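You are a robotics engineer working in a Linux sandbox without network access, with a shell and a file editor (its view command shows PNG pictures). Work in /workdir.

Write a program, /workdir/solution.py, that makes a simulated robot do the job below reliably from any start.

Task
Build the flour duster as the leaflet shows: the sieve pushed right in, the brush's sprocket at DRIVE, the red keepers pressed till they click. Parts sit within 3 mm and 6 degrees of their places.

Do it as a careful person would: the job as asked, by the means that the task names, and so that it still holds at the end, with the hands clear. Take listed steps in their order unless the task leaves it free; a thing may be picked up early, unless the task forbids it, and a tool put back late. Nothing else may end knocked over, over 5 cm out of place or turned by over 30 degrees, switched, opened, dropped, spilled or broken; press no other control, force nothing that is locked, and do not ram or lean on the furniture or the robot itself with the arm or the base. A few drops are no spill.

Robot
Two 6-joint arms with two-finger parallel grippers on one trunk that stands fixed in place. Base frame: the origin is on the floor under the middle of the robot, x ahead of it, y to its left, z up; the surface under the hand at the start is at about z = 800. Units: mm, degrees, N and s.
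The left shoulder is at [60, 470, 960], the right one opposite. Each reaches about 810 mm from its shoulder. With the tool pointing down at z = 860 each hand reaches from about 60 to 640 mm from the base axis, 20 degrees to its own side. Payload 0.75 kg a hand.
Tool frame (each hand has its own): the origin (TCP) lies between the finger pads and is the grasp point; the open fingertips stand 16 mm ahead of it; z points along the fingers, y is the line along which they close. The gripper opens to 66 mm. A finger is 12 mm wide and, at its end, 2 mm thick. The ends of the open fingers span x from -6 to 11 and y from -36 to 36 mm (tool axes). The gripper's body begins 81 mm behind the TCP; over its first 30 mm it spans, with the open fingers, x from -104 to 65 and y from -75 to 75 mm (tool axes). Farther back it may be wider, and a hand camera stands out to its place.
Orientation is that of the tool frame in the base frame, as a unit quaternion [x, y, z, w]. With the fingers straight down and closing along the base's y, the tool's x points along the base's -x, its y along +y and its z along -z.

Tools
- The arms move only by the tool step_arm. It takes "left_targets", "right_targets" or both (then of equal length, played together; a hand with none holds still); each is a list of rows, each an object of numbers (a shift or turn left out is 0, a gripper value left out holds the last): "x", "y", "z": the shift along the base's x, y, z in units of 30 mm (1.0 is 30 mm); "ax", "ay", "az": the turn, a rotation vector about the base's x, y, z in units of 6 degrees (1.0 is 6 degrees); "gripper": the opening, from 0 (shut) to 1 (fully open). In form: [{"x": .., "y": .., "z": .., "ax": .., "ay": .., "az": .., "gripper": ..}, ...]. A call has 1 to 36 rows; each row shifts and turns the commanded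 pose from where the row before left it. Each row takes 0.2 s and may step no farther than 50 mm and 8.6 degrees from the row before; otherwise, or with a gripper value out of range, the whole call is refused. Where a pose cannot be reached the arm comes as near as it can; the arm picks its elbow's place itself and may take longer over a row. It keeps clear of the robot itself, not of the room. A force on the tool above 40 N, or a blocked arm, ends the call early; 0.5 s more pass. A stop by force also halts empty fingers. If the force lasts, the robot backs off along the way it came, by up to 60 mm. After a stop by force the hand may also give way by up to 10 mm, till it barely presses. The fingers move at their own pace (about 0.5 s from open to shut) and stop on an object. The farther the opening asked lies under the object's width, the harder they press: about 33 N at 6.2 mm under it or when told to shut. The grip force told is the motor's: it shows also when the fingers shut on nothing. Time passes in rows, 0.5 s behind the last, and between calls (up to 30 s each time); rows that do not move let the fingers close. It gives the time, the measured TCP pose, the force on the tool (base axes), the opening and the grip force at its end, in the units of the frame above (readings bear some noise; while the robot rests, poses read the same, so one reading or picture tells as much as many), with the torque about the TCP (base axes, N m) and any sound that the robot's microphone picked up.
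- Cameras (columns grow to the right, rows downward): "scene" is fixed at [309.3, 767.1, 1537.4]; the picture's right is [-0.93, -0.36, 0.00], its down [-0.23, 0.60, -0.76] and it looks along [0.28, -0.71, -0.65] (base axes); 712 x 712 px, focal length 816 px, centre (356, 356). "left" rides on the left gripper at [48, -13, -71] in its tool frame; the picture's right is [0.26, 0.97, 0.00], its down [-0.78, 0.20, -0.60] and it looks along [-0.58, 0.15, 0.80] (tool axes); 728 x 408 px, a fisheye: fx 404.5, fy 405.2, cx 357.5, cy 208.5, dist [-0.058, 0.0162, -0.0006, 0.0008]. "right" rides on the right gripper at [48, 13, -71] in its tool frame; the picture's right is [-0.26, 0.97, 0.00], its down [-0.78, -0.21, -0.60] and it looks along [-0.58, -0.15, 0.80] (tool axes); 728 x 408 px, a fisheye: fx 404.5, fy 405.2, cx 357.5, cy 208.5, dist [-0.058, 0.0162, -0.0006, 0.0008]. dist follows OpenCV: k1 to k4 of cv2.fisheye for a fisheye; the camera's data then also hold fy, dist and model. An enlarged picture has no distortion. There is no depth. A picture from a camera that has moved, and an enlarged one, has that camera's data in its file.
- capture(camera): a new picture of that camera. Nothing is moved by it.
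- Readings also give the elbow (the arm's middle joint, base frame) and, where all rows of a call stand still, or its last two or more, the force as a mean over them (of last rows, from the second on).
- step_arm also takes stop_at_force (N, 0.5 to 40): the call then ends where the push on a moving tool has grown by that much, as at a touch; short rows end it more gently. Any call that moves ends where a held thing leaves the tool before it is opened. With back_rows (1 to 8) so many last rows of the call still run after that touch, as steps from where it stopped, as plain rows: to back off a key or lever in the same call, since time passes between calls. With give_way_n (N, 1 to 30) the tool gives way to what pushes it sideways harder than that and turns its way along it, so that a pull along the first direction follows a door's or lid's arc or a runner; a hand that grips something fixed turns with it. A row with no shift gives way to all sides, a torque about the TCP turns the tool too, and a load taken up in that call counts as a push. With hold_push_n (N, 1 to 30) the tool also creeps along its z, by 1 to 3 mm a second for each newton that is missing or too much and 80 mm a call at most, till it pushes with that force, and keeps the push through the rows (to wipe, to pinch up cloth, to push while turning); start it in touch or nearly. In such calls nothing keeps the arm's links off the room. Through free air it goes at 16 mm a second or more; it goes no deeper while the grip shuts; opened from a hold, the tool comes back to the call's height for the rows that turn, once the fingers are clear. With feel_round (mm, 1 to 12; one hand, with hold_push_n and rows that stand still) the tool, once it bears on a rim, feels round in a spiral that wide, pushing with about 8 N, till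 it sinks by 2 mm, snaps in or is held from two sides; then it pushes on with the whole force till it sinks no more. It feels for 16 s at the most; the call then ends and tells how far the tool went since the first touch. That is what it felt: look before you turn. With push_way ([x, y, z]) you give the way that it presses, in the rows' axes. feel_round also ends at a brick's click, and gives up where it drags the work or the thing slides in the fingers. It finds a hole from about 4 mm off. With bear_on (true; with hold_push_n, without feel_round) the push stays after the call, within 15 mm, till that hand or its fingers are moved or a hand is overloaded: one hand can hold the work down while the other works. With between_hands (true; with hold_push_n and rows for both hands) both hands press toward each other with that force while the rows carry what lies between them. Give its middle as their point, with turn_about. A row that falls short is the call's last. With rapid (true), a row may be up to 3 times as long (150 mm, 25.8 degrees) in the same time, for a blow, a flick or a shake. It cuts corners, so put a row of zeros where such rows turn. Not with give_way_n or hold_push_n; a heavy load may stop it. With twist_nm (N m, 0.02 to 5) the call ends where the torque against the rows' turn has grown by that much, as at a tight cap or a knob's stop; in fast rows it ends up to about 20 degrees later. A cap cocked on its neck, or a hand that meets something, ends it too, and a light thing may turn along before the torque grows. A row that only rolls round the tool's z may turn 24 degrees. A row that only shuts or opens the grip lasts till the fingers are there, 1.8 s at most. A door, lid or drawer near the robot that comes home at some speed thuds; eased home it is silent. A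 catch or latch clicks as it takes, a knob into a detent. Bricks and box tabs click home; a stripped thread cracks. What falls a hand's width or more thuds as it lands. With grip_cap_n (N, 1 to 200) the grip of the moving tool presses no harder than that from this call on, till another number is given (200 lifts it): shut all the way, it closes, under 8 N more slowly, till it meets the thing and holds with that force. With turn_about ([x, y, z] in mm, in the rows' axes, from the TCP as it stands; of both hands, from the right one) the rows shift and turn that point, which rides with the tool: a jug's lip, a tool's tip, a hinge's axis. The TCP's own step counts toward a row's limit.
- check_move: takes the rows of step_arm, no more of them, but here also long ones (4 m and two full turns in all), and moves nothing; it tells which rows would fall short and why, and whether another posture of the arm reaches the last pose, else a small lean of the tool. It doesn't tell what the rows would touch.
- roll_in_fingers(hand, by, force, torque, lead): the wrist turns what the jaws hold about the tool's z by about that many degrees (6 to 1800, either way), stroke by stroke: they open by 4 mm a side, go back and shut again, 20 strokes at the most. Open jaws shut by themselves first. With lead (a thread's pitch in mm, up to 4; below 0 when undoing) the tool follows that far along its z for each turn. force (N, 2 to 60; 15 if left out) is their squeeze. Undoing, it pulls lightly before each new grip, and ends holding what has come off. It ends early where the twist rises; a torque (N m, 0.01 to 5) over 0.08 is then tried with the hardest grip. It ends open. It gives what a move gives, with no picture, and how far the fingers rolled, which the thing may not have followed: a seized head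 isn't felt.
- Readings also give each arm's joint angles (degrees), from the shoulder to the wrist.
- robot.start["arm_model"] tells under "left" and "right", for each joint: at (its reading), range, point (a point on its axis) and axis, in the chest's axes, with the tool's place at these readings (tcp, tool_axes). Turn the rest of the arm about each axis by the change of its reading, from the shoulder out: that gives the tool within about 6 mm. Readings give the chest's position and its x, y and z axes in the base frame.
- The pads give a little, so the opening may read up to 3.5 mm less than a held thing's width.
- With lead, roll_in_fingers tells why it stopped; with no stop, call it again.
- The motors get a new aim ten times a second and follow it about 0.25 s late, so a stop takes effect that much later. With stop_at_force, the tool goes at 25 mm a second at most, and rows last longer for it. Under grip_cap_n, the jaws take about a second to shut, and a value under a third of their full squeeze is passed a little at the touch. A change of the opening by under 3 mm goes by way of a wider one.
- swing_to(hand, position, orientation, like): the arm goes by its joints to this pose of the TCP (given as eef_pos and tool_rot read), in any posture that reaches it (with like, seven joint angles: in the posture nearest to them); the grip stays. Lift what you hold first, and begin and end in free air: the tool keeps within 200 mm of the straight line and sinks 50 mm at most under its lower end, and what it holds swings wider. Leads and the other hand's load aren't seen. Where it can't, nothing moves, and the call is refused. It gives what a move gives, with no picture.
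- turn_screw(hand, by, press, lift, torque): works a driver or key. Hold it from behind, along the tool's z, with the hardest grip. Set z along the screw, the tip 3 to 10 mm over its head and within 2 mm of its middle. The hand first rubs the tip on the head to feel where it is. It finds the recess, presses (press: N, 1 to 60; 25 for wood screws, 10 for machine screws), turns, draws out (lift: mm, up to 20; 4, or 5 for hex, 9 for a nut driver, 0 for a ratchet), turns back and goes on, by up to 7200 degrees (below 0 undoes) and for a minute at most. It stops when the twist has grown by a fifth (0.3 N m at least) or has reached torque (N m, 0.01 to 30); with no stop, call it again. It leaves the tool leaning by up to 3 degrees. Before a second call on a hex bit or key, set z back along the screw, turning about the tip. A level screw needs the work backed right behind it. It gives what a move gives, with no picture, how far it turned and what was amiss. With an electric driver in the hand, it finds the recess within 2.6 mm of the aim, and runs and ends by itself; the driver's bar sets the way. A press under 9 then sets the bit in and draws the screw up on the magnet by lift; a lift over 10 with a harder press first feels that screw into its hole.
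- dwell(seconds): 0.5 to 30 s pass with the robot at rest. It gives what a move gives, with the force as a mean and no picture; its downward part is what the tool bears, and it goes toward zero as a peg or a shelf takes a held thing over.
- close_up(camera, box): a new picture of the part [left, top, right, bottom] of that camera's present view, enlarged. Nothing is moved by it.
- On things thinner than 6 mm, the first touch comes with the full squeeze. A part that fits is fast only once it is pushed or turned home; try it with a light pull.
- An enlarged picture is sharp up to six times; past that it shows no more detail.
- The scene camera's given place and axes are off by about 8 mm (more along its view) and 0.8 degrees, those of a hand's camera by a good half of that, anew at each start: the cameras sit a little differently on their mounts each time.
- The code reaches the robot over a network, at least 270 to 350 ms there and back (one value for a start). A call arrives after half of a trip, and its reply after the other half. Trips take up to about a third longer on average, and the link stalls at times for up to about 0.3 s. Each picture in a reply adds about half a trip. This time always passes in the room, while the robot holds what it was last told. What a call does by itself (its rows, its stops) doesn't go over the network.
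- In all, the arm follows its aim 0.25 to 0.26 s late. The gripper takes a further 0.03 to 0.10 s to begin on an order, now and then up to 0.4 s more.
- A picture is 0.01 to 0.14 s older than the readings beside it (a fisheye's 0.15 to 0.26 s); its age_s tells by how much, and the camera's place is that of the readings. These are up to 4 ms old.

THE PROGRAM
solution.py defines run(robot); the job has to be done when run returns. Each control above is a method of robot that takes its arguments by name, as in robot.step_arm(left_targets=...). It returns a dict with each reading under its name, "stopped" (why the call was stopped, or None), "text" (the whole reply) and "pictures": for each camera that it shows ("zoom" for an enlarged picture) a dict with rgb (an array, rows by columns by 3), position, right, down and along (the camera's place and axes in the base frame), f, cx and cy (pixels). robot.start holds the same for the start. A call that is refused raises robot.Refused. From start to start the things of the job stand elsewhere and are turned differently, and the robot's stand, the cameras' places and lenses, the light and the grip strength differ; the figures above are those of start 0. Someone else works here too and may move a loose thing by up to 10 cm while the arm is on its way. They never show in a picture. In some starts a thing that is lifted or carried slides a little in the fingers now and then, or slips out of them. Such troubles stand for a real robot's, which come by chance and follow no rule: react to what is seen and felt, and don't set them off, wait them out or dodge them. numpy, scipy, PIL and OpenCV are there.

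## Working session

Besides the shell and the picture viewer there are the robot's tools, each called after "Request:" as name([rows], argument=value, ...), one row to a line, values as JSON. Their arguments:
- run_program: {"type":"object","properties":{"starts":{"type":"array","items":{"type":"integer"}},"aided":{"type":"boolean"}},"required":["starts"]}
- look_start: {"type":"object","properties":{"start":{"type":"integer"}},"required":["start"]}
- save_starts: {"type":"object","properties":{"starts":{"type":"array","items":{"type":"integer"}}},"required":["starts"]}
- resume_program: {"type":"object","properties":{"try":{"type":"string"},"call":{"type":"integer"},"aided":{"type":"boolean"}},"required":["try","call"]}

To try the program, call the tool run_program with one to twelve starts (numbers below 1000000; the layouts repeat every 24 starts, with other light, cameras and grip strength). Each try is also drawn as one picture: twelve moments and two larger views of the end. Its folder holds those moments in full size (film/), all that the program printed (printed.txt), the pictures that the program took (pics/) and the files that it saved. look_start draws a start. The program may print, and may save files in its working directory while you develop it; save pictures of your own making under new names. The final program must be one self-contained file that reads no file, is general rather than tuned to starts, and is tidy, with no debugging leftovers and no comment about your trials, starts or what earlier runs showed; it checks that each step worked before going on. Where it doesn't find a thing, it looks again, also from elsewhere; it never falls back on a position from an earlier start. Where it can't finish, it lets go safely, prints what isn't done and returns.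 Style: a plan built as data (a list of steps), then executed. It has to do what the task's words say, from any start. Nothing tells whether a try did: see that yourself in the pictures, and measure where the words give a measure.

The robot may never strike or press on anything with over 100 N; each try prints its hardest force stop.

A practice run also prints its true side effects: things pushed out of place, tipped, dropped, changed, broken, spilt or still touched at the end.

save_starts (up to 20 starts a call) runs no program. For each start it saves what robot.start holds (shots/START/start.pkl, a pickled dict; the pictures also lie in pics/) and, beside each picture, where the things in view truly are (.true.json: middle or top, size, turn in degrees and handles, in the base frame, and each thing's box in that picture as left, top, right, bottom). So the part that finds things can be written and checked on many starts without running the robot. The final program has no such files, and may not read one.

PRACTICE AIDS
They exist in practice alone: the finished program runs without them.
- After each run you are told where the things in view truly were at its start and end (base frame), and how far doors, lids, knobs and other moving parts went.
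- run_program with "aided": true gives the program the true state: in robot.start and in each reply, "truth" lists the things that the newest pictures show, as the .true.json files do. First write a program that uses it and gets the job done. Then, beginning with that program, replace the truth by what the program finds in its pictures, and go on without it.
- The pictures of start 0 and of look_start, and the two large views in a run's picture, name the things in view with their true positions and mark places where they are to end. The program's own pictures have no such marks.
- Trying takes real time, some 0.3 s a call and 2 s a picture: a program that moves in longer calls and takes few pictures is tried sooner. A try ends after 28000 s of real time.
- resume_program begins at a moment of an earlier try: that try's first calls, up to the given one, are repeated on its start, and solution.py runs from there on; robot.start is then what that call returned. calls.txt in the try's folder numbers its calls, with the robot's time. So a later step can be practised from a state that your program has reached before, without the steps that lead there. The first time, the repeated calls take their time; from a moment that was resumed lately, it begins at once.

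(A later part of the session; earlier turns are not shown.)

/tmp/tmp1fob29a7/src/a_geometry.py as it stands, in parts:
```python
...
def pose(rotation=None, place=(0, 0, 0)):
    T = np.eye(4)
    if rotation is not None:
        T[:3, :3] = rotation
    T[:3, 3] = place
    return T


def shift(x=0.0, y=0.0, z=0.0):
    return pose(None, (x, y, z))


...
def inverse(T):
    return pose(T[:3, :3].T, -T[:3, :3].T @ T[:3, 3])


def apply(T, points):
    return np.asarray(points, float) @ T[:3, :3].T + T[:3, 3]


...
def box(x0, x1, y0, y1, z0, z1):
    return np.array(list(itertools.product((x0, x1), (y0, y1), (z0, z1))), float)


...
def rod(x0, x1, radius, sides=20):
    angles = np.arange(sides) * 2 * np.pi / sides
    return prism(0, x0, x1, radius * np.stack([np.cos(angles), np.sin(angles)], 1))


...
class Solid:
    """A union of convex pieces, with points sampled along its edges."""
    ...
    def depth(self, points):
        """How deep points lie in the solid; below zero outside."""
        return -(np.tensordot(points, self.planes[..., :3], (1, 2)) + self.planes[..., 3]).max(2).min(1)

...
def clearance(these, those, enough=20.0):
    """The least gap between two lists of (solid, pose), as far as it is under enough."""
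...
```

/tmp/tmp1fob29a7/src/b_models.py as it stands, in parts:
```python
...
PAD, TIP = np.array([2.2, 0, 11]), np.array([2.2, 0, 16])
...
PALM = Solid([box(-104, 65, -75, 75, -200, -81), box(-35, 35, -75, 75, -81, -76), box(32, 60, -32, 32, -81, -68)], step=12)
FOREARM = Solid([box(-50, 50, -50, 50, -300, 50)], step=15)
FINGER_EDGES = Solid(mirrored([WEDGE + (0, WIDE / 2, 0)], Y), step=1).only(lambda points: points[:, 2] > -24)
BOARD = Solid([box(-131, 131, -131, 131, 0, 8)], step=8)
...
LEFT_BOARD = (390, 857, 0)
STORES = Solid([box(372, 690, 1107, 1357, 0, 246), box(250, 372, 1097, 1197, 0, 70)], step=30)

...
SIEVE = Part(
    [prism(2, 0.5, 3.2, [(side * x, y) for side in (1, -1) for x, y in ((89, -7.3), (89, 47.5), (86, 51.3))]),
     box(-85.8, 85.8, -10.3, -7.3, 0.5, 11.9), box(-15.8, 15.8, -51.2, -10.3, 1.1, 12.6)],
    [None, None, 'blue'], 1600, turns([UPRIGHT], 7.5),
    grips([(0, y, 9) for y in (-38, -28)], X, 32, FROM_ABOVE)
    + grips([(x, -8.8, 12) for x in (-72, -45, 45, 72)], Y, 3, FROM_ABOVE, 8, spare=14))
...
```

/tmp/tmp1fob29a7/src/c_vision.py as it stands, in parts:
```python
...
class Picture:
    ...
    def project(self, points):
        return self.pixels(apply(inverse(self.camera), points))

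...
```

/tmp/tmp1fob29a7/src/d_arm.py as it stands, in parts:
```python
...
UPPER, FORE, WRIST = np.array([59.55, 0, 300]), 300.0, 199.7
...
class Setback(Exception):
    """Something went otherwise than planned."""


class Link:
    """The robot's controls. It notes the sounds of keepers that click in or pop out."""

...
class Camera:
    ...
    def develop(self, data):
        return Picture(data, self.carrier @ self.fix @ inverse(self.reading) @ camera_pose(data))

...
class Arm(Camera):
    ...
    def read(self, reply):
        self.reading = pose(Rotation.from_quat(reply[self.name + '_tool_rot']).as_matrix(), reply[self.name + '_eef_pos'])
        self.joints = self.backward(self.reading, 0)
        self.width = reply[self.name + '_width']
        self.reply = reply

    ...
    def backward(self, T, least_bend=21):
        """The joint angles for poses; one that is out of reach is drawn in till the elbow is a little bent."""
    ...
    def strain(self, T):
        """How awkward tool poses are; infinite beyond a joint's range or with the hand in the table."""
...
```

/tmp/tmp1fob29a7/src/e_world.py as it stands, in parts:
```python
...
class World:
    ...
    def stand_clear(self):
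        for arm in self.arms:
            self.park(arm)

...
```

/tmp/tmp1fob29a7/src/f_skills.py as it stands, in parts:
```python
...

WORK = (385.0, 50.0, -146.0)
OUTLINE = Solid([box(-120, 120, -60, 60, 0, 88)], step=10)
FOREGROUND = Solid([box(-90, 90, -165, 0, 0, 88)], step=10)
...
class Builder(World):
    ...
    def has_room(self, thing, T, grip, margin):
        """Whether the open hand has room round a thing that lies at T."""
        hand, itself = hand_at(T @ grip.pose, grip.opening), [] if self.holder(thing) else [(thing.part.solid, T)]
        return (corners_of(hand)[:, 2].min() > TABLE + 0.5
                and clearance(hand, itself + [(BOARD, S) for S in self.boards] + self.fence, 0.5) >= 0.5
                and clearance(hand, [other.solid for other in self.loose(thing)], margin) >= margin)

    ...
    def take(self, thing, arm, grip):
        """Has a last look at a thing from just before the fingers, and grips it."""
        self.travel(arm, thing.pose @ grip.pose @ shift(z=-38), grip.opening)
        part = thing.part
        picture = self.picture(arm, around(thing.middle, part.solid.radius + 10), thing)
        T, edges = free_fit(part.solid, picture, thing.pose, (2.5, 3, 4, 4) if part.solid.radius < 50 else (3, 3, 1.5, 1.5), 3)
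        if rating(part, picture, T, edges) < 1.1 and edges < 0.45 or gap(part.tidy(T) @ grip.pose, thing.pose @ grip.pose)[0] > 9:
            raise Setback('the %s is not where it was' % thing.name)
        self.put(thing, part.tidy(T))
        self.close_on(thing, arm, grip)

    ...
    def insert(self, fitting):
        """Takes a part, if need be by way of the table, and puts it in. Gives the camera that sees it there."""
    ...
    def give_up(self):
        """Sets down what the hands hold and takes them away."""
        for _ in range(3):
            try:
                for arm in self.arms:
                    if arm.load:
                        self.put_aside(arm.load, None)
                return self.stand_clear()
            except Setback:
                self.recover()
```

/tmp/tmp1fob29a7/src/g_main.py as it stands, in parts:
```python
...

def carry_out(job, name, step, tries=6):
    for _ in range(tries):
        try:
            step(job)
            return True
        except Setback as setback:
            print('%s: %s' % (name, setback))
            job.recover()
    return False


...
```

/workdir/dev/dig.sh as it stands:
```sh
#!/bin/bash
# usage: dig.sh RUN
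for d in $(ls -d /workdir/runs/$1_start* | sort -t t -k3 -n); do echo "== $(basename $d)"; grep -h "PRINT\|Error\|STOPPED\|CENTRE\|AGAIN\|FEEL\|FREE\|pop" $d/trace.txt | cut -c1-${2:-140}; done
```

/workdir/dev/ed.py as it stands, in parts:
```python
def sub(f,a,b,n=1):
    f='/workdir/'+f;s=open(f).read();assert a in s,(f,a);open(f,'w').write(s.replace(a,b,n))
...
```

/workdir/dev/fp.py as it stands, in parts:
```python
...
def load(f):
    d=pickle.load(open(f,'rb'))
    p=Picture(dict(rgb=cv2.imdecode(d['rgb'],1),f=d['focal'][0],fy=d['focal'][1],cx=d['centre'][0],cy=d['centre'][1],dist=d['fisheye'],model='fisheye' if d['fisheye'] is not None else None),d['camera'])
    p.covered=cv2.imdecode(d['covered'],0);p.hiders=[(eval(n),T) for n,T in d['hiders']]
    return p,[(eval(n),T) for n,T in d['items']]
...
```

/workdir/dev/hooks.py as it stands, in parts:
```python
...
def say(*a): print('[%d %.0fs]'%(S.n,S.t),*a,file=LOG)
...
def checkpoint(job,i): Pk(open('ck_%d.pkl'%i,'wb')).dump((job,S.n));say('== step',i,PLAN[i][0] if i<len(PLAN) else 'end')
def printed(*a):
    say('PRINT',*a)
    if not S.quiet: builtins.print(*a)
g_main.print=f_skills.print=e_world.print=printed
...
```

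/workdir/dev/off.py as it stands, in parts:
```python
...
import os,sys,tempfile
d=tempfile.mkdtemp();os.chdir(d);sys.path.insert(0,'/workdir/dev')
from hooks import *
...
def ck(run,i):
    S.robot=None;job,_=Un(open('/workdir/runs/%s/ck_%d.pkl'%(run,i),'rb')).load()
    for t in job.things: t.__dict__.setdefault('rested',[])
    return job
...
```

View /workdir/v/a.png

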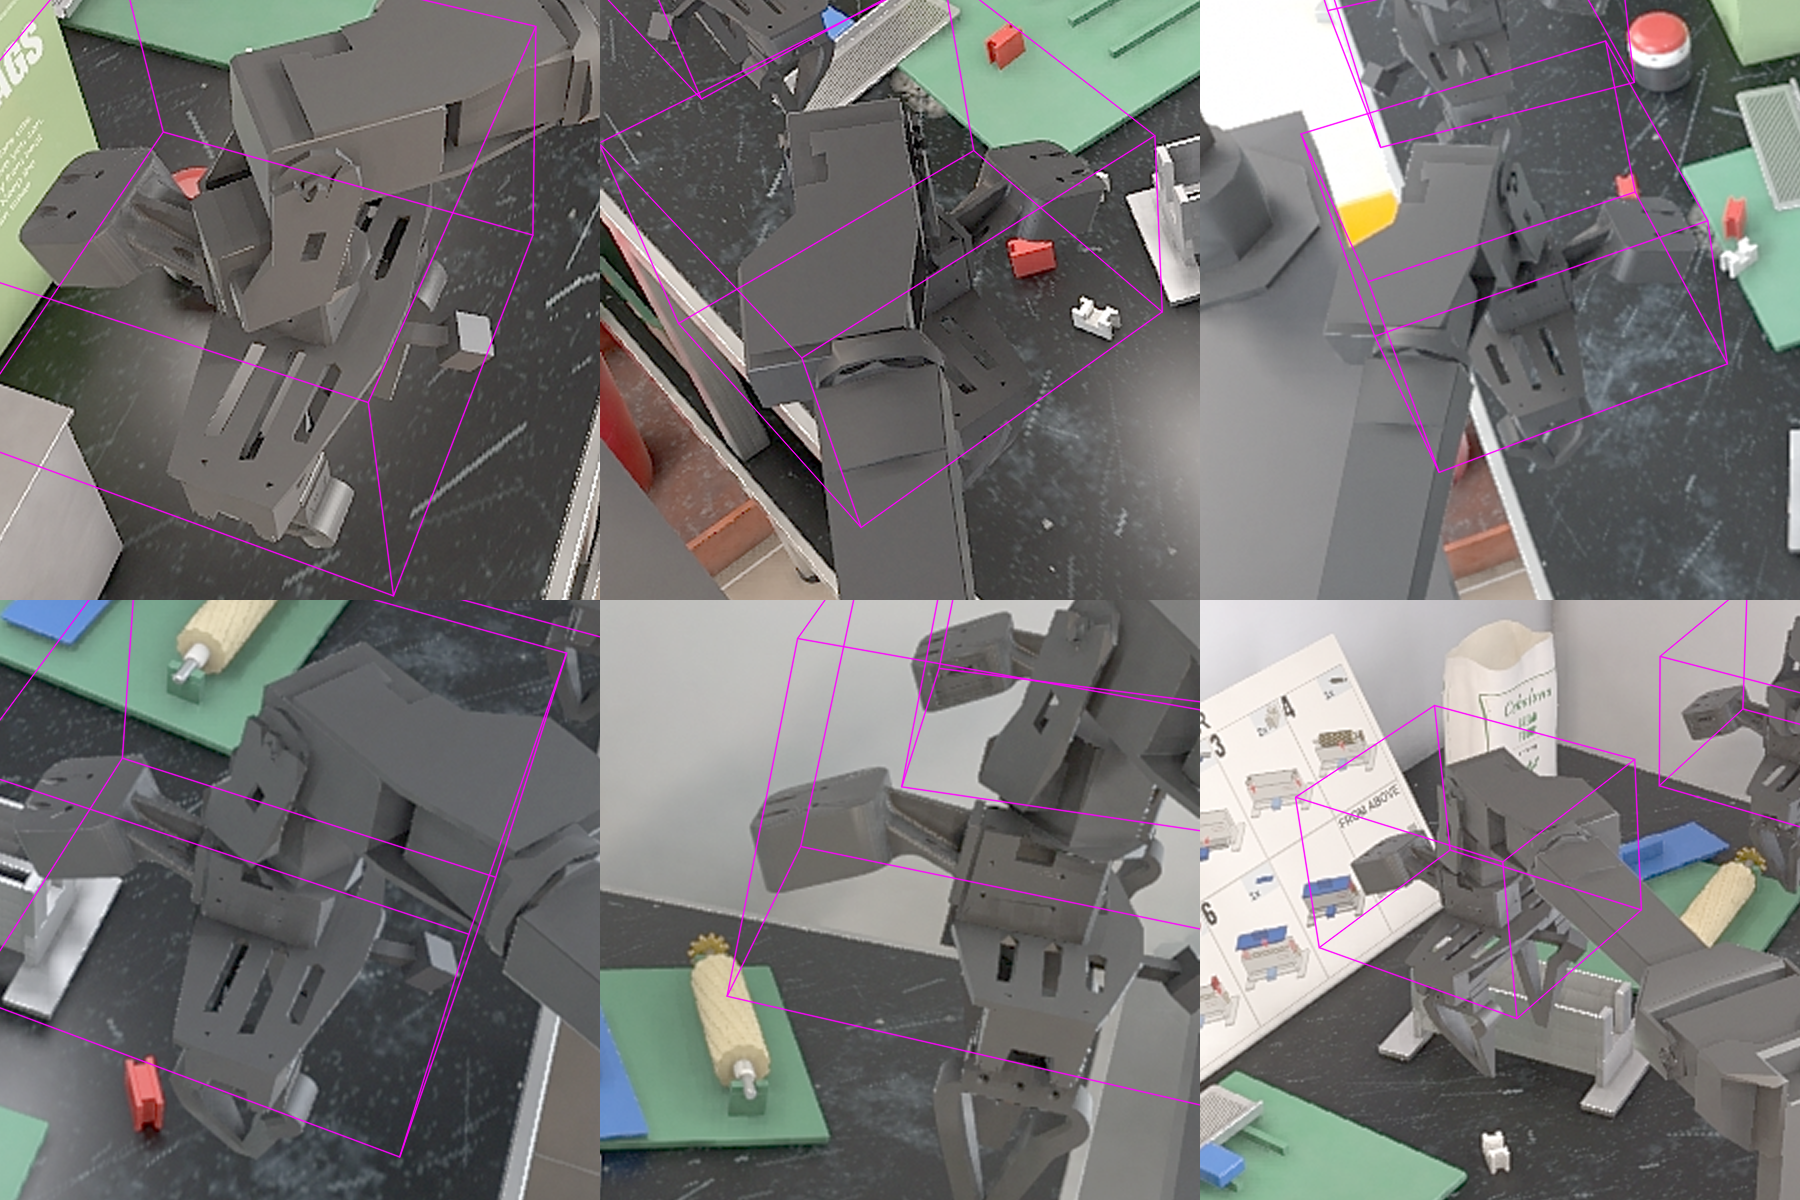

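```bash
cd /workdir && cat > /tmp/e1.py <<'EOF'
import sys; sys.path.insert(0,'/workdir/dev')
from ed import *
B,E,F,G='src/b_models.py','src/e_world.py','src/f_skills.py','src/g_main.py'
sub(B,"FOREARM = ","""SLIM_PALM = Solid([box(-36, 36, -75, 75, -110, -30), box(-104, 0, -28, 28, -160, -85), box(0, 65, -30, 30, -105, -68),
                   rod(-240, -110, 38, 8)[:, ::-1]], step=12)
FOREARM = """)
sub(F,"""                and clearance(hand, itself + [(BOARD, S) for S in self.boards] + self.fence, 0.5) >= 0.5
""","""                and clearance(hand, itself + [(BOARD, S) for S in self.boards], 0.5) >= 0.5
                and clearance([(SLIM_PALM, T @ grip.pose @ shift(z=z)) for z in (0, -BEFORE)], self.fence, 0.5) >= 0.5
""")
sub(F,"shift(z=-38)","shift(z=-BEFORE)",5)
sub(F,"WORK = (385.0, 50.0, -146.0)","WORK = (385.0, 50.0, -146.0)\nBEFORE = 38")
EOF
python /tmp/e1.py; python dev/t37.py | head -2; cat > dev/t38.py <<'EOF'
from off import *
job=ck('030_start0',5);t=job.things[2];t.pose[:3,3]=(744.2,361.2,815.1);job.fence=[(STORES,job.room)]
arm=job.left
for g in SIEVE.grips:
    T=t.pose@g.pose;s=arm.strain(T)
    if s<np.inf:
        pts=np.vstack([apply(inverse(job.room)@T@shift(z=z),SLIM_PALM.skin) for z in (0,-38)])
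        print(g.width,apply(g.pose,PAD),'%.1f'%s,'fence %.1f'%-STORES.depth(pts).max(),arm.backward(T),apply(T,-Z*WRIST))
ims=[]
for run in ('029_start4','030_start16','030_start17','030_start12','030_start14','030_start20'):
    job=ck(run,4);s=int(run.split('start')[1])
    st=pickle.load(open('/workdir/shots/%d/start.pkl'%s,'rb'));p=job.scene.develop(st['pictures']['scene'])
    im=(np.clip(p.rgb[:,:,::-1]/255.,0,1)**0.55*255).astype(np.uint8);im=cv2.resize(im,None,fx=2,fy=2,interpolation=cv2.INTER_CUBIC);c=[]
    for arm in job.arms:
        arm.read(st)
        for piece in SLIM_PALM.pieces:
            P=p.project(apply(arm.tcp,piece))*2
            cv2.polylines(im,[cv2.convexHull(P.astype(np.int32))],True,(255,0,255),1)
        c.append(p.project(apply(arm.tcp,(0,0,-110)))*2)
    c=min(c,key=lambda c:np.abs(c-712).max());x,y=np.clip(c,300,1424-300).astype(int);ims.append(im[y-300:y+300,x-300:x+300])
cv2.imwrite('/workdir/v/a.png',cv2.resize(np.vstack([np.hstack(ims[:3]),np.hstack(ims[3:])]),None,fx=.7,fy=.7,interpolation=cv2.INTER_AREA))
EOF
python dev/t38.py
```

```text
030_start0
  sieve (744.2 361.2 15.1 y-127.7 t8.3) direct left 32 [  0. -38.   9.] q [  -1.   61.   39.  -24.   62. -137.] -> (370.0 385.1 -0.5 y180.0 t0.0) 0.4s
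32 [  0. -38.   9.] 6.2 fence 5.7 [  -0.7   60.5   39.4  -23.9   62.2 -136.7] [ 645.9  462.6 1004.2]
32 [  0. -38.   9.] 3.0 fence -4.3 [   0.6   55.5   52.3  -33.5   50.9 -127.1] [626.5 475.6 989.5]
32 [  0. -38.   9.] 2.7 fence -7.9 [   1.8   52.8   61.3  -46.5   42.9 -114.4] [608.6 487.  971.9]
32 [  0. -38.   9.] 7.4 fence 8.3 [ -0.9  61.7  36.7 -23.5  63.6  42.4] [ 649.1  460.4 1006.2]
32 [  0. -38.   9.] 2.3 fence -2.2 [  0.4  56.1  50.6 -32.9  51.7  51.9] [629.5 473.6 992. ]
32 [  0. -38.   9.] 2.2 fence -6.1 [  1.6  53.1  60.  -45.7  43.4  64.5] [611.4 485.3 974.9]
32 [  0. -38.   9.] 2.8 fence -11.5 [  2.7  51.7  67.  -62.1  38.6  80.6] [595.  495.2 955.1]
32 [  0. -38.   9.] 4.0 fence -15.2 [  3.7  51.6  72.1 -80.2  37.7  98.3] [580.6 503.3 933. ]
32 [  0. -28.   9.] 3.5 fence -1.0 [  -0.    57.6   47.8  -32.3   52.5 -129.4] [634.4 469.6 990.4]
32 [  0. -28.   9.] 2.9 fence -4.1 [   1.1   54.5   57.7  -44.9   43.8 -116.9] [616.6 481.  972.9]
32 [  0. -28.   9.] 2.8 fence 0.2 [ -0.2  58.4  45.9 -31.7  53.4  49.6] [637.4 467.6 993. ]
32 [  0. -28.   9.] 2.4 fence -2.1 [  1.   54.9  56.3 -44.1  44.4  61.9] [619.3 479.3 975.9]
32 [  0. -28.   9.] 2.9 fence -5.4 [  2.   53.2  63.8 -60.2  39.   77.7] [602.9 489.3 956.1]
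32 [  0. -28.   9.] 4.0 fence -9.1 [  3.   52.9  69.2 -78.4  37.4  95.6] [588.6 497.3 934. ]
```

View /workdir/v/a.png

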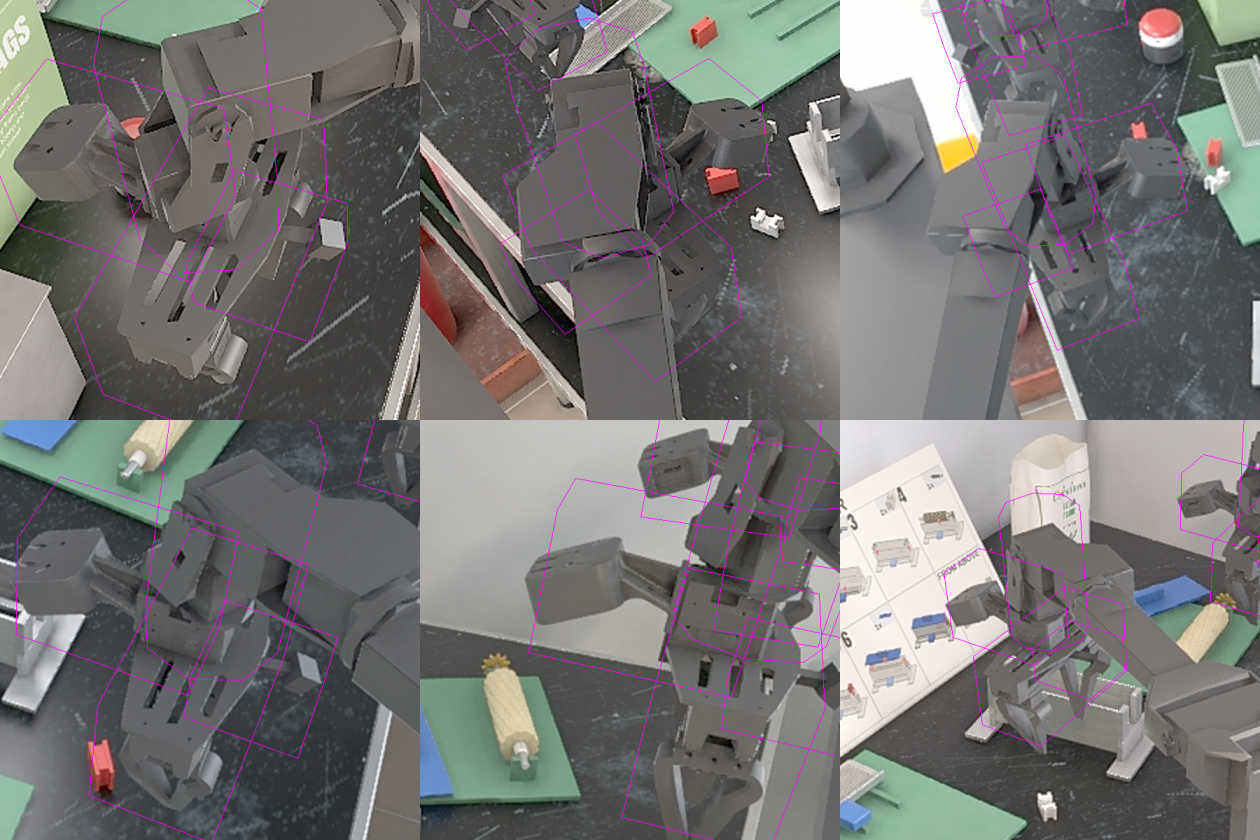

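```bash
cd /workdir && cat > /tmp/e1.py <<'EOF'
import sys; sys.path.insert(0,'/workdir/dev')
from ed import *
B,E,F,G='src/b_models.py','src/e_world.py','src/f_skills.py','src/g_main.py'
sub(B,"box(372, 690, 1107, 1357, 0, 246), box(250, 372,","box(377, 690, 1113, 1357, 0, 243), box(250, 377,")
sub(B,"rod(-240, -110, 38, 8)","rod(-240, -110, 36, 8)")
sub(F,"""                and clearance([(SLIM_PALM, T @ grip.pose @ shift(z=z)) for z in (0, -BEFORE)], self.fence, 0.5) >= 0.5
""","""                and clearance([(SLIM_PALM, T @ grip.pose @ shift(z=z)) for z in (0, -BEFORE)], self.fence) >= max(2 * margin, 1)
""")
sub(G,"""        except Setback as setback:
            print('%s: %s' % (name, setback))""","""        except TROUBLES as trouble:
            print('%s: %s' % (name, trouble))""")
sub(G,"def carry_out(job, name, step, tries=6):","def carry_out(job, name, step, tries=8):")
sub('src/d_arm.py','''    """Something went otherwise than planned."""
''','''    """Something went otherwise than planned."""


TROUBLES = (Setback, ArithmeticError, LookupError, TypeError, ValueError)
''')
sub(F,"""                return self.stand_clear()
            except Setback:""","""                return self.stand_clear()
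            except TROUBLES:""")
sub('dev/hooks.py',"def printed(*a):\n","def printed(*a):\n    if sys.exc_info()[0] not in (None,Setback): say('Error',traceback.format_exc())\n")
EOF
python /tmp/e1.py; python dev/t37.py | head -4
```

```text
030_start0
  sieve (744.2 361.2 15.1 y-127.7 t8.3) direct left 32 [  0. -38.   9.] q [  -1.   61.   39.  -24.   62. -137.] -> (370.0 385.1 -0.5 y180.0 t0.0) 0.3s
030_start9
  sieve (736.0 463.9 17.8 y120.7 t7.2)  left 32 [  0. -28.   9.] q [ -5.  58.  48.  30.  39. -56.] -> (334.9 245.0 -0.5 y-90.0 t0.0) 0.3s
```

Request:
run_program(starts=[0,9,10,21,23,3,19,7], aided=true)

```text
start 0: the program ran to its end; ended at 575 s after 232 calls; force stops 0; side effects: none; picture: runs/031_start0/film.png
truly, at the start (base frame, mm): flour duster trough middle [600.0, -22.0, 844.0], turned 129.0 degrees; sieve drawer middle [743.0, 353.0, 821.0], turned -129.0 degrees; shaft bearing middle [356.0, 220.0, 809.0], turned -60.0 degrees; shaft bearing middle [493.0, 164.0, 813.0], turned 103.0 degrees; brush roller middle [521.0, -344.0, 833.0], turned -85.0 degrees; duster lid middle [636.0, -304.0, 824.0], turned -110.0 degrees; bearing keeper middle [511.0, 382.0, 821.0], turned 141.0 degrees; bearing keeper middle [428.0, 252.0, 813.0], turned -37.0 degrees; green parts board middle [640.0, 270.0, 808.0], turned -90.0 degrees
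truly, at the end (base frame, mm): flour duster trough middle [379.0, 50.0, 844.0], turned -148.0 degrees; sieve drawer middle [367.0, 71.0, 837.0], turned -148.0 degrees; shaft bearing middle [459.0, 100.0, 851.0], turned -148.0 degrees; shaft bearing middle [299.0, 1.0, 851.0], turned -148.0 degrees; brush roller middle [375.0, 48.0, 856.0], turned -148.0 degrees; duster lid middle [378.0, 49.0, 896.0], turned -148.0 degrees; bearing keeper middle [459.0, 99.0, 874.0], turned 32.0 degrees; bearing keeper middle [299.0, 0.0, 874.0], turned -148.0 degrees
truly, parts that move: dial turns from 0 (shut) to 355 (open) degrees: 0 at the start, 0 to 0 on the way, 0 at the end

start 9: the program ran to its end; ended at 651 s after 290 calls; force stops 0; side effects: none; picture: runs/031_start9/film.png
truly, at the start (base frame, mm): flour duster trough middle [618.0, 75.0, 844.0], turned -78.0 degrees; sieve drawer middle [736.0, 466.0, 820.0], turned 121.0 degrees; shaft bearing middle [581.0, 353.0, 817.0], turned 39.0 degrees; shaft bearing middle [458.0, 184.0, 809.0], turned -180.0 degrees; brush roller middle [568.0, -225.0, 833.0], turned -89.0 degrees; duster lid middle [352.0, -134.0, 816.0], turned -77.0 degrees; bearing keeper middle [358.0, 411.0, 813.0], turned -164.0 degrees; bearing keeper middle [610.0, 410.0, 821.0], turned -24.0 degrees
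truly, at the end (base frame, mm): flour duster trough middle [389.0, 55.0, 844.0], turned -144.0 degrees; sieve drawer middle [374.0, 73.0, 837.0], turned -144.0 degrees; shaft bearing middle [465.0, 110.0, 851.0], turned 36.0 degrees; shaft bearing middle [314.0, -1.0, 851.0], turned -144.0 degrees; brush roller middle [387.0, 52.0, 856.0], turned -144.0 degrees; duster lid middle [388.0, 54.0, 896.0], turned -144.0 degrees; bearing keeper middle [465.0, 110.0, 874.0], turned -143.0 degrees; bearing keeper middle [313.0, -1.0, 874.0], turned -143.0 degrees
truly, parts that move: dial turns from 0 (shut) to 355 (open) degrees: 0 at the start, 0 to 0 on the way, 0 at the end

start 10: the program ran to its end; ended at 641 s after 274 calls; force stops 0; side effects: none; picture: runs/031_start10/film.png
truly, at the start (base frame, mm): flour duster trough middle [403.0, 59.0, 844.0], turned 33.0 degrees; sieve drawer middle [441.0, 306.0, 812.0], turned -17.0 degrees; shaft bearing middle [567.0, 21.0, 809.0], turned 175.0 degrees; shaft bearing middle [582.0, 86.0, 809.0], turned 177.0 degrees; brush roller middle [515.0, -231.0, 833.0], turned -82.0 degrees; duster lid middle [650.0, -242.0, 824.0], turned 140.0 degrees; bearing keeper middle [593.0, 343.0, 821.0], turned 96.0 degrees; bearing keeper middle [607.0, 168.0, 813.0], turned 119.0 degrees; green fittings board middle [588.0, -217.0, 818.0], turned -82.0 degrees; green parts board middle [622.0, 361.0, 808.0], turned -84.0 degrees
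truly, at the end (base frame, mm): flour duster trough middle [375.0, 56.0, 844.0], turned -144.0 degrees; sieve drawer middle [361.0, 76.0, 837.0], turned -144.0 degrees; shaft bearing middle [299.0, 1.0, 851.0], turned -144.0 degrees; shaft bearing middle [451.0, 111.0, 851.0], turned 36.0 degrees; brush roller middle [372.0, 53.0, 856.0], turned -144.0 degrees; duster lid middle [375.0, 57.0, 896.0], turned -144.0 degrees; bearing keeper middle [451.0, 112.0, 874.0], turned 37.0 degrees; bearing keeper middle [299.0, 1.0, 874.0], turned 36.0 degrees
truly, parts that move: dial turns from 0 (shut) to 355 (open) degrees: 0 at the start, 0 to 0 on the way, 0 at the end

start 21: the program ran to its end; ended at 702 s after 315 calls; force stops 0; side effects: none; picture: runs/031_start21/film.png
truly, at the start (base frame, mm): flour duster trough middle [565.0, 37.0, 844.0], turned 81.0 degrees; sieve drawer middle [711.0, 320.0, 824.0], turned -90.0 degrees; shaft bearing middle [610.0, 291.0, 817.0], turned -1.0 degrees; shaft bearing middle [607.0, 469.0, 808.0], turned 94.0 degrees; brush roller middle [563.0, -291.0, 833.0], turned -87.0 degrees; duster lid middle [711.0, -322.0, 824.0], turned 122.0 degrees; bearing keeper middle [389.0, 299.0, 813.0], turned 96.0 degrees; bearing keeper middle [395.0, 226.0, 813.0], turned 161.0 degrees; green fittings board middle [637.0, -283.0, 818.0], turned -87.0 degrees
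truly, at the end (base frame, mm): flour duster trough middle [390.0, 39.0, 844.0], turned -151.0 degrees; sieve drawer middle [378.0, 60.0, 837.0], turned -151.0 degrees; shaft bearing middle [309.0, -7.0, 851.0], turned 29.0 degrees; brush roller middle [387.0, 37.0, 856.0], turned -151.0 degrees; duster lid middle [389.0, 39.0, 896.0], turned -151.0 degrees; bearing keeper middle [472.0, 85.0, 874.0], turned 29.0 degrees; bearing keeper middle [308.0, -6.0, 874.0], turned -151.0 degrees
truly, parts that move: dial turns from 0 (shut) to 355 (open) degrees: 0 at the start, 0 to 0 on the way, 0 at the end

start 23: the program ran to its end; ended at 574 s after 247 calls; force stops 0; side effects: none; picture: runs/031_start23/film.png
truly, at the start (base frame, mm): flour duster trough middle [617.0, 35.0, 844.0], turned -143.0 degrees; sieve drawer middle [740.0, 410.0, 820.0], turned -169.0 degrees; shaft bearing middle [500.0, 200.0, 815.0], turned -80.0 degrees; shaft bearing middle [433.0, 241.0, 809.0], turned 68.0 degrees; brush roller middle [518.0, -294.0, 833.0], turned -80.0 degrees; duster lid middle [670.0, -329.0, 824.0], turned 74.0 degrees; bearing keeper middle [415.0, 335.0, 813.0], turned 140.0 degrees; bearing keeper middle [563.0, 250.0, 821.0], turned -75.0 degrees
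truly, at the end (base frame, mm): flour duster trough middle [380.0, 49.0, 844.0], turned -146.0 degrees; sieve drawer middle [366.0, 68.0, 837.0], turned -146.0 degrees; shaft bearing middle [302.0, -4.0, 851.0], turned 34.0 degrees; shaft bearing middle [459.0, 100.0, 851.0], turned 34.0 degrees; brush roller middle [377.0, 46.0, 856.0], turned -146.0 degrees; duster lid middle [379.0, 48.0, 896.0], turned 34.0 degrees; bearing keeper middle [458.0, 101.0, 874.0], turned 34.0 degrees; bearing keeper middle [302.0, -3.0, 874.0], turned -147.0 degrees
truly, parts that move: dial turns from 0 (shut) to 355 (open) degrees: 0 at the start, 0 to 0 on the way, 0 at the end

start 3: the program ran to its end; ended at 610 s after 258 calls; force stops 0; side effects: none; picture: runs/031_start3/film.png
truly, at the start (base frame, mm): flour duster trough middle [618.0, 59.0, 844.0], turned 11.0 degrees; sieve drawer middle [703.0, 358.0, 824.0], turned -87.0 degrees; shaft bearing middle [492.0, 250.0, 814.0], turned -52.0 degrees; shaft bearing middle [555.0, 244.0, 817.0], turned -125.0 degrees; brush roller middle [551.0, -259.0, 833.0], turned -91.0 degrees; duster lid middle [677.0, -195.0, 824.0], turned 62.0 degrees; bearing keeper middle [377.0, 341.0, 813.0], turned -11.0 degrees; bearing keeper middle [489.0, 348.0, 819.0], turned -78.0 degrees; green parts board middle [632.0, 354.0, 808.0], turned -87.0 degrees
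truly, at the end (base frame, mm): flour duster trough middle [374.0, 54.0, 844.0], turned -147.0 degrees; sieve drawer middle [362.0, 74.0, 837.0], turned -147.0 degrees; shaft bearing middle [295.0, 3.0, 851.0], turned -147.0 degrees; brush roller middle [371.0, 51.0, 856.0], turned -147.0 degrees; duster lid middle [373.0, 54.0, 896.0], turned 33.0 degrees; bearing keeper middle [295.0, 3.0, 874.0], turned 32.0 degrees; bearing keeper middle [453.0, 104.0, 874.0], turned 33.0 degrees
truly, parts that move: dial turns from 0 (shut) to 355 (open) degrees: 0 at the start, 0 to 0 on the way, 0 at the end

start 19: the program ran to its end; ended at 607 s after 305 calls; force stops 1, the hardest at 40 N; side effects: none; picture: runs/031_start19/film.png
truly, at the start (base frame, mm): flour duster trough middle [470.0, -84.0, 844.0], turned 163.0 degrees; sieve drawer middle [697.0, 144.0, 822.0], turned -92.0 degrees; shaft bearing middle [351.0, 298.0, 809.0], turned -112.0 degrees; shaft bearing middle [488.0, 249.0, 808.0], turned 2.0 degrees; brush roller middle [528.0, -354.0, 833.0], turned -100.0 degrees; duster lid middle [696.0, -461.0, 824.0], turned -81.0 degrees; bearing keeper middle [411.0, 236.0, 813.0], turned -123.0 degrees; bearing keeper middle [390.0, 53.0, 813.0], turned -55.0 degrees; green parts board middle [640.0, 220.0, 808.0], turned -90.0 degrees; dial middle [540.0, 500.0, 848.0], turned to 0.0 degrees (shut 0.0, open 355.0); kitchen timer middle [540.0, 500.0, 817.0], turned -90.0 degrees; green fittings board middle [602.0, -363.0, 818.0], turned -100.0 degrees
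truly, at the end (base frame, mm): flour duster trough middle [423.0, 244.0, 855.0], turned -158.0 degrees; sieve drawer middle [404.0, 292.0, 858.0], turned -160.0 degrees; shaft bearing middle [351.0, 298.0, 809.0], turned -112.0 degrees; shaft bearing middle [488.0, 249.0, 808.0], turned -8.0 degrees; brush roller middle [528.0, -354.0, 833.0], turned -100.0 degrees; duster lid middle [696.0, -461.0, 824.0], turned -81.0 degrees; bearing keeper middle [411.0, 236.0, 813.0], turned -123.0 degrees; bearing keeper middle [297.0, 282.0, 814.0], turned -137.0 degrees
truly, parts that move: dial turns from 0 (shut) to 355 (open) degrees: 0 at the start, 0 to 0 on the way, 0 at the end

start 7: the program ran to its end; ended at 760 s after 327 calls; force stops 0; side effects: none; picture: runs/031_start7/film.png
truly, at the start (base frame, mm): flour duster trough middle [430.0, -90.0, 844.0], turned 4.0 degrees; sieve drawer middle [742.0, 261.0, 824.0], turned 20.0 degrees; shaft bearing middle [550.0, 178.0, 817.0], turned -12.0 degrees; shaft bearing middle [459.0, 25.0, 809.0], turned 128.0 degrees; brush roller middle [566.0, -364.0, 833.0], turned -90.0 degrees; duster lid middle [437.0, -285.0, 816.0], turned 96.0 degrees; bearing keeper middle [396.0, 135.0, 813.0], turned -32.0 degrees; bearing keeper middle [452.0, 202.0, 813.0], turned -8.0 degrees
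truly, at the end (base frame, mm): flour duster trough middle [379.0, 29.0, 844.0], turned -144.0 degrees; sieve drawer middle [366.0, 48.0, 837.0], turned -144.0 degrees; shaft bearing middle [304.0, -27.0, 851.0], turned 37.0 degrees; shaft bearing middle [455.0, 85.0, 851.0], turned 36.0 degrees; brush roller middle [377.0, 27.0, 856.0], turned -143.0 degrees; duster lid middle [378.0, 28.0, 896.0], turned 37.0 degrees; bearing keeper middle [455.0, 85.0, 874.0], turned 37.0 degrees; bearing keeper middle [304.0, -27.0, 874.0], turned 36.0 degrees
truly, parts that move: dial turns from 0 (shut) to 355 (open) degrees: 0 at the start, 0 to 0 on the way, 0 at the end; tool box lid turns from 0 (shut) to 100 (open) degrees: -0 at the start, -0 to -0 on the way, -0 at the end
```

```bash
cd /workdir; dev/dig.sh 031 170; grep -h "LEAVE lid\|NOT PAST" runs/031*/trace.txt; sed -n '/step 5/,$p' runs/031_start19/trace.txt | head -60 | cut -c1-200
```

```text
== 031_start0
[69 167s] PRINT push the sieve in: the left arm did not get there: row 23 (row 23: the arm is stretched; short by 4.0 mm and 7.0 degrees)
== 031_start3
[54 129s] PRINT bring the trough within reach: the trough is not where it was
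== 031_start7
[103 245s] PRINT push the sieve in: the left arm did not get there: row 16 (row 16: the arm is stretched; short by 16.0 mm and 6.0 degrees)
[110 271s] STOPPED stopped in row 35 (left hand): the held thing left the tool; the commanded pose is now the measured one
[110 271s] PRINT push the sieve in: the left arm did not get there: stopped in row 35 (left hand): the held thing left the tool; the commanded pose is now the measured on
[226 520s] PRINT lay the brush in: the brush cannot be made out in the fingers
== 031_start9
[114 257s] PRINT push the sieve in: the sieve is not where it was
== 031_start10
[24 64s] PRINT measure the arms: the views of the trough disagree
== 031_start19
[118 268s] PRINT push the sieve in: the sieve does not sit in its place
[130 295s] PRINT push the sieve in: the sieve is not where it was
[145 319s] STOPPED stopped in row 6 (left hand): the force on the tool passed its limit at 40 N (the readings are from after the stop); the commanded pose is now the meas
[145 319s] PRINT push the sieve in: the left arm did not get there: stopped in row 6 (left hand): the force on the tool passed its limit at 40 N (the readings are from af
[191 398s] PRINT push the sieve in: the trough cannot be made out
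[233 474s] PRINT push the sieve in: the trough is nowhere to be seen
[298 593s] PRINT push the sieve in: the trough cannot be made out
[300 597s] PRINT Not done: push the sieve in
[302 602s] STOPPED stopped in row 10 (left hand): the held thing left the tool; the commanded pose is now the measured one
== 031_start21
[105 238s] PRESS AGAIN
== 031_start23
[225 554s]   LEAVE lid [ 0.2 -0.4  9.8]
[267 620s]   LEAVE lid [ 0.3 -1.   9.5]
[308 683s]   LEAVE lid [ 0.3  0.5 10.6]
[240 553s]   LEAVE lid [0.8 1.1 7.3]
[251 589s]   LEAVE lid [-0.3  0.5  8.3]
[320 740s]   LEAVE lid [ 1.2 -1.   8.4]
[283 627s]   LEAVE lid [ 0.6  0.1 10.8]
[75 172s] == step 5 push the sieve in
[78 182s] spot sieve left 2.06 (692.0 166.2 17.4 y-98.0 t8.2) err [3.8 5.2 2.4] y1 tilt 8 0.7s
[78 182s] move_aside 0.2s
[78 182s] take sieve left w32 pad [  0. -38.   9.] tilt 39 q [-33.  52.  58.  33.  42. -42.]
[80 187s] refine sieve edges 0.55 rating 1.84 (691.1 166.8 16.9 y-98.3 t8.1) moved 1.2 0.6 err [3.  5.8 1.8] y1 tilt 8
[84 193s]   reach 3 [ 0.4 -0.1 -0.2] (2,)
[85 194s]   push lag [ 1.2 -2.1  3.3] F [-10.5, 7.7, 2.3] w 47.9
[86 196s]   reach 1 [ 1.  -0.4 -0.6] (1.3, 2)
[87 197s]   took w 31.5
[88 198s] set_down sieve (405.0 420.0 -0.5 y-30.0 t0.0) q [ -36.   19.  126.   50.   52. -134.]
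[90 204s] hold sieve True 0.45 w31.5 moved [ 0.6 -0.9 -0.2  0.3  0.1  0.3] err [-1.4  2.6  1.4] y0 tilt 2
[91 207s]   reach 1 [-1.2  0.8  1.1] (3,)
[92 208s]   push lag [-1.3 -1.6 -2.1] F [-1.3, -2.3, 9.7] w 31.5
[97 218s] spot sieve left 1.93 (408.0 419.7 2.9 y-30.4 t0.4) err [-1.1  0.7  2.9] y1 tilt 0 0.7s
[97 218s] take sieve left w32 pad [  0. -38.   9.] tilt 0 q [-14.  14. 122.   1.  44. -74.]
[99 222s] refine sieve edges 0.68 rating 2.12 (407.7 420.8 1.6 y-30.1 t0.5) moved 1.8 0.3 err [-1.3  1.8  1.6] y1 tilt 0
[101 226s]   push lag [-0.8 -0.6  0. ] F [1.4, -0.1, 3.6] w 48.2
[102 227s]   took w 31.4
[103 229s] insert sieve q [-52.  29.  90.   0.  61.   4.]
[106 238s] trough by right 0.56 moved [-2.   0.2 -1.3  0.1 -0.2 -0.1] (374.6 57.4 -1.2 y-147.1 t0.2) err [ 5.6  2.5 -1.2] y-0 tilt 0
[106 238s] hold sieve True 0.73 w31.4 moved [-1.5  2.5  0.2  0.4  4.2 -0. ] err [4.1 0.6 0.1] y0 tilt 6
[106 238s]   ray [-0.84, -0.19, -0.51]
[106 238s]   fused err [4.1 0.6 0.1] y0 tilt 6 trough err [ 5.6  2.5 -1.2] y-0 tilt 0
[108 244s]   home_in True 2 [-0.6  0.2  1.1] [-0.  -0.   0.2]
[109 247s]   push lag [-1.5  0.8 -2. ] F [-6.2, 8.8, 4.3] w 31.4
[110 247s] trough by right 0.52 moved [-0.2  0.1  0.3 -0.1 -0.1 -0. ] (374.7 57.4 -1.0 y-147.1 t0.2) err [ 5.8  2.5 -1. ] y-0 tilt 0
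[111 253s]   push lag [ 1.  -2.3 -0.3] F [-10.2, 14.3, 8.8] w 31.4
[115 258s] trough by right 0.50 moved [ 0.2  0.4  0.2  0.   0.1 -0. ] (374.7 57.0 -0.8 y-147.1 t0.1) err [ 5.8  2.  -0.8] y-0 tilt 0
[115 258s]   ray [-0.83, 0.11, -0.55]
[115 258s] INSPECT sieve right 0.39 [-1.3 -2.6 -3.4 -6.4  0.3  0.2] err [ 5.   3.2 -4.7] y0 tilt 0
[115 258s]   ray [-0.83, 0.11, -0.55]
[115 258s]   MISFIT [1.9 4. ] [-1.3 -2.6 -3.4 -6.4  0.3  0.2]
[118 268s] trough by left 0.53 moved [ 4.   1.2  1.7  0.1 -0.1  0.2] (372.0 53.9 0.9 y-146.9 t0.2) err [ 3.2 -1.   0.9] y0 tilt 0
[118 268s]   ray [0.37, 0.43, -0.82]
[118 268s] INSPECT sieve left 0.40 [-1.3 -1.1 -1.3 -5.2 -0.2 -0.1] err [ 3.1 -1.  -0.9] y-0 tilt 0
[118 268s]   ray [0.37, 0.43, -0.82]
[118 268s]   MISFIT [1.1 3.6] [-0.8 -1.7 -2.5 -5.8  0.1  0. ]
[118 268s] PRINT push the sieve in: the sieve does not sit in its place
[122 276s] spot trough left 1.90 (372.1 53.8 0.6 y-146.9 t0.1) err [ 3.1 -1.1  0.6] y0 tilt 0 1.3s
[125 282s] spot sieve scene 1.90 (364.7 63.6 -0.9 y-144.6 t6.0) err [  7.6 -13.1 -30.9] y2 tilt 0 0.7s
[127 287s] spot sieve right 1.57 (349.7 92.1 32.4 y-147.0 t2.6) err [-7.1 15.8  2.4] y-0 tilt 0 0.8s
[127 287s] take sieve left w32 pad [  0. -38.   9.] tilt 3 q [-52.  27.  92.  -0.  63.   5.]
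[130 295s] refine sieve edges 0.20 rating 0.69 (348.3 93.6 31.1 y-146.8 t2.6) moved 2.4 0.3 err [-8.5 17.3  1.1] y0 tilt 0
[130 295s] PRINT push the sieve in: the sieve is not where it was
[134 300s] spot trough left 1.82 (372.7 54.3 -0.2 y-146.9 t0.2) err [ 3.8 -0.5 -0.2] y0 tilt 0 1.5s
[136 304s] spot sieve left 1.55 (360.2 75.4 31.2 y-146.8 t0.2) err [ 3.2 -0.5  1.2] y0 tilt 0 0.8s
[136 304s] take sieve left w32 pad [  0. -38.   9.] tilt 0 q [-52.  29.  90.   0.  61.   4.]
[138 308s] refine sieve edges 0.46 rating 1.74 (360.3 76.0 29.6 y-146.5 t2.3) moved 1.7 2.5 err [ 3.4 -0.3 -0.4] y0 tilt 0
[140 312s]   push lag [-1.1 -0.6 -1.6] F [0.1, -1.2, 2.6] w 48.1
[142 314s]   reach 2 [-0.5  0.2 -2.4] (1.3, 2)
[143 315s]   took w 31.3
[144 317s] insert sieve q [-53.  29.  90.   0.  61.   4.]
[145 319s] STOPPED stopped in row 6 (left hand): the force on the tool passed its limit at 40 N (the readings are from after the stop); the commanded pose is now the measured one
[145 319s] PRINT push the sieve in: the left arm did not get there: stopped in row 6 (left hand): the force on the tool passed its limit at 40 N (the readings are from after the stop); the commanded p
[149 324s] spot trough right 0.52 (365.4 46.0 -5.7 y-147.7 t2.5) err [-10.5   0.5 -21.7] y-2 tilt 18 0.9s
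[152 328s] spot trough scene 0.58 (349.9 155.2 -10.8 y-0.0 t1.0) err [-24.7 108.6 -25.8] y146 tilt 18 1.2s
[153 328s] spot trough scene 0.44 (407.9 53.4 1.6 y-147.1 t2.4) err [ 35.6   6.6 -13.5] y-1 tilt 18 1.1s
[154 328s] spot trough scene 0.20 (435.8 153.4 4.4 y97.2 t2.6) err [ 63.3 108.7 -10.7] y-117 tilt 18 1.0s
[157 337s] spot trough right 1.10 (637.3 -136.6 -3.7 y80.3 t4.2) err [ 266.  -184.5  -18.8] y-134 tilt 18 1.0s
[158 337s] spot trough right 0.18 (399.1 -168.3 -3.4 y99.9 t2.9) err [  23.  -214.8  -18.4] y-114 tilt 18 1.0s
```

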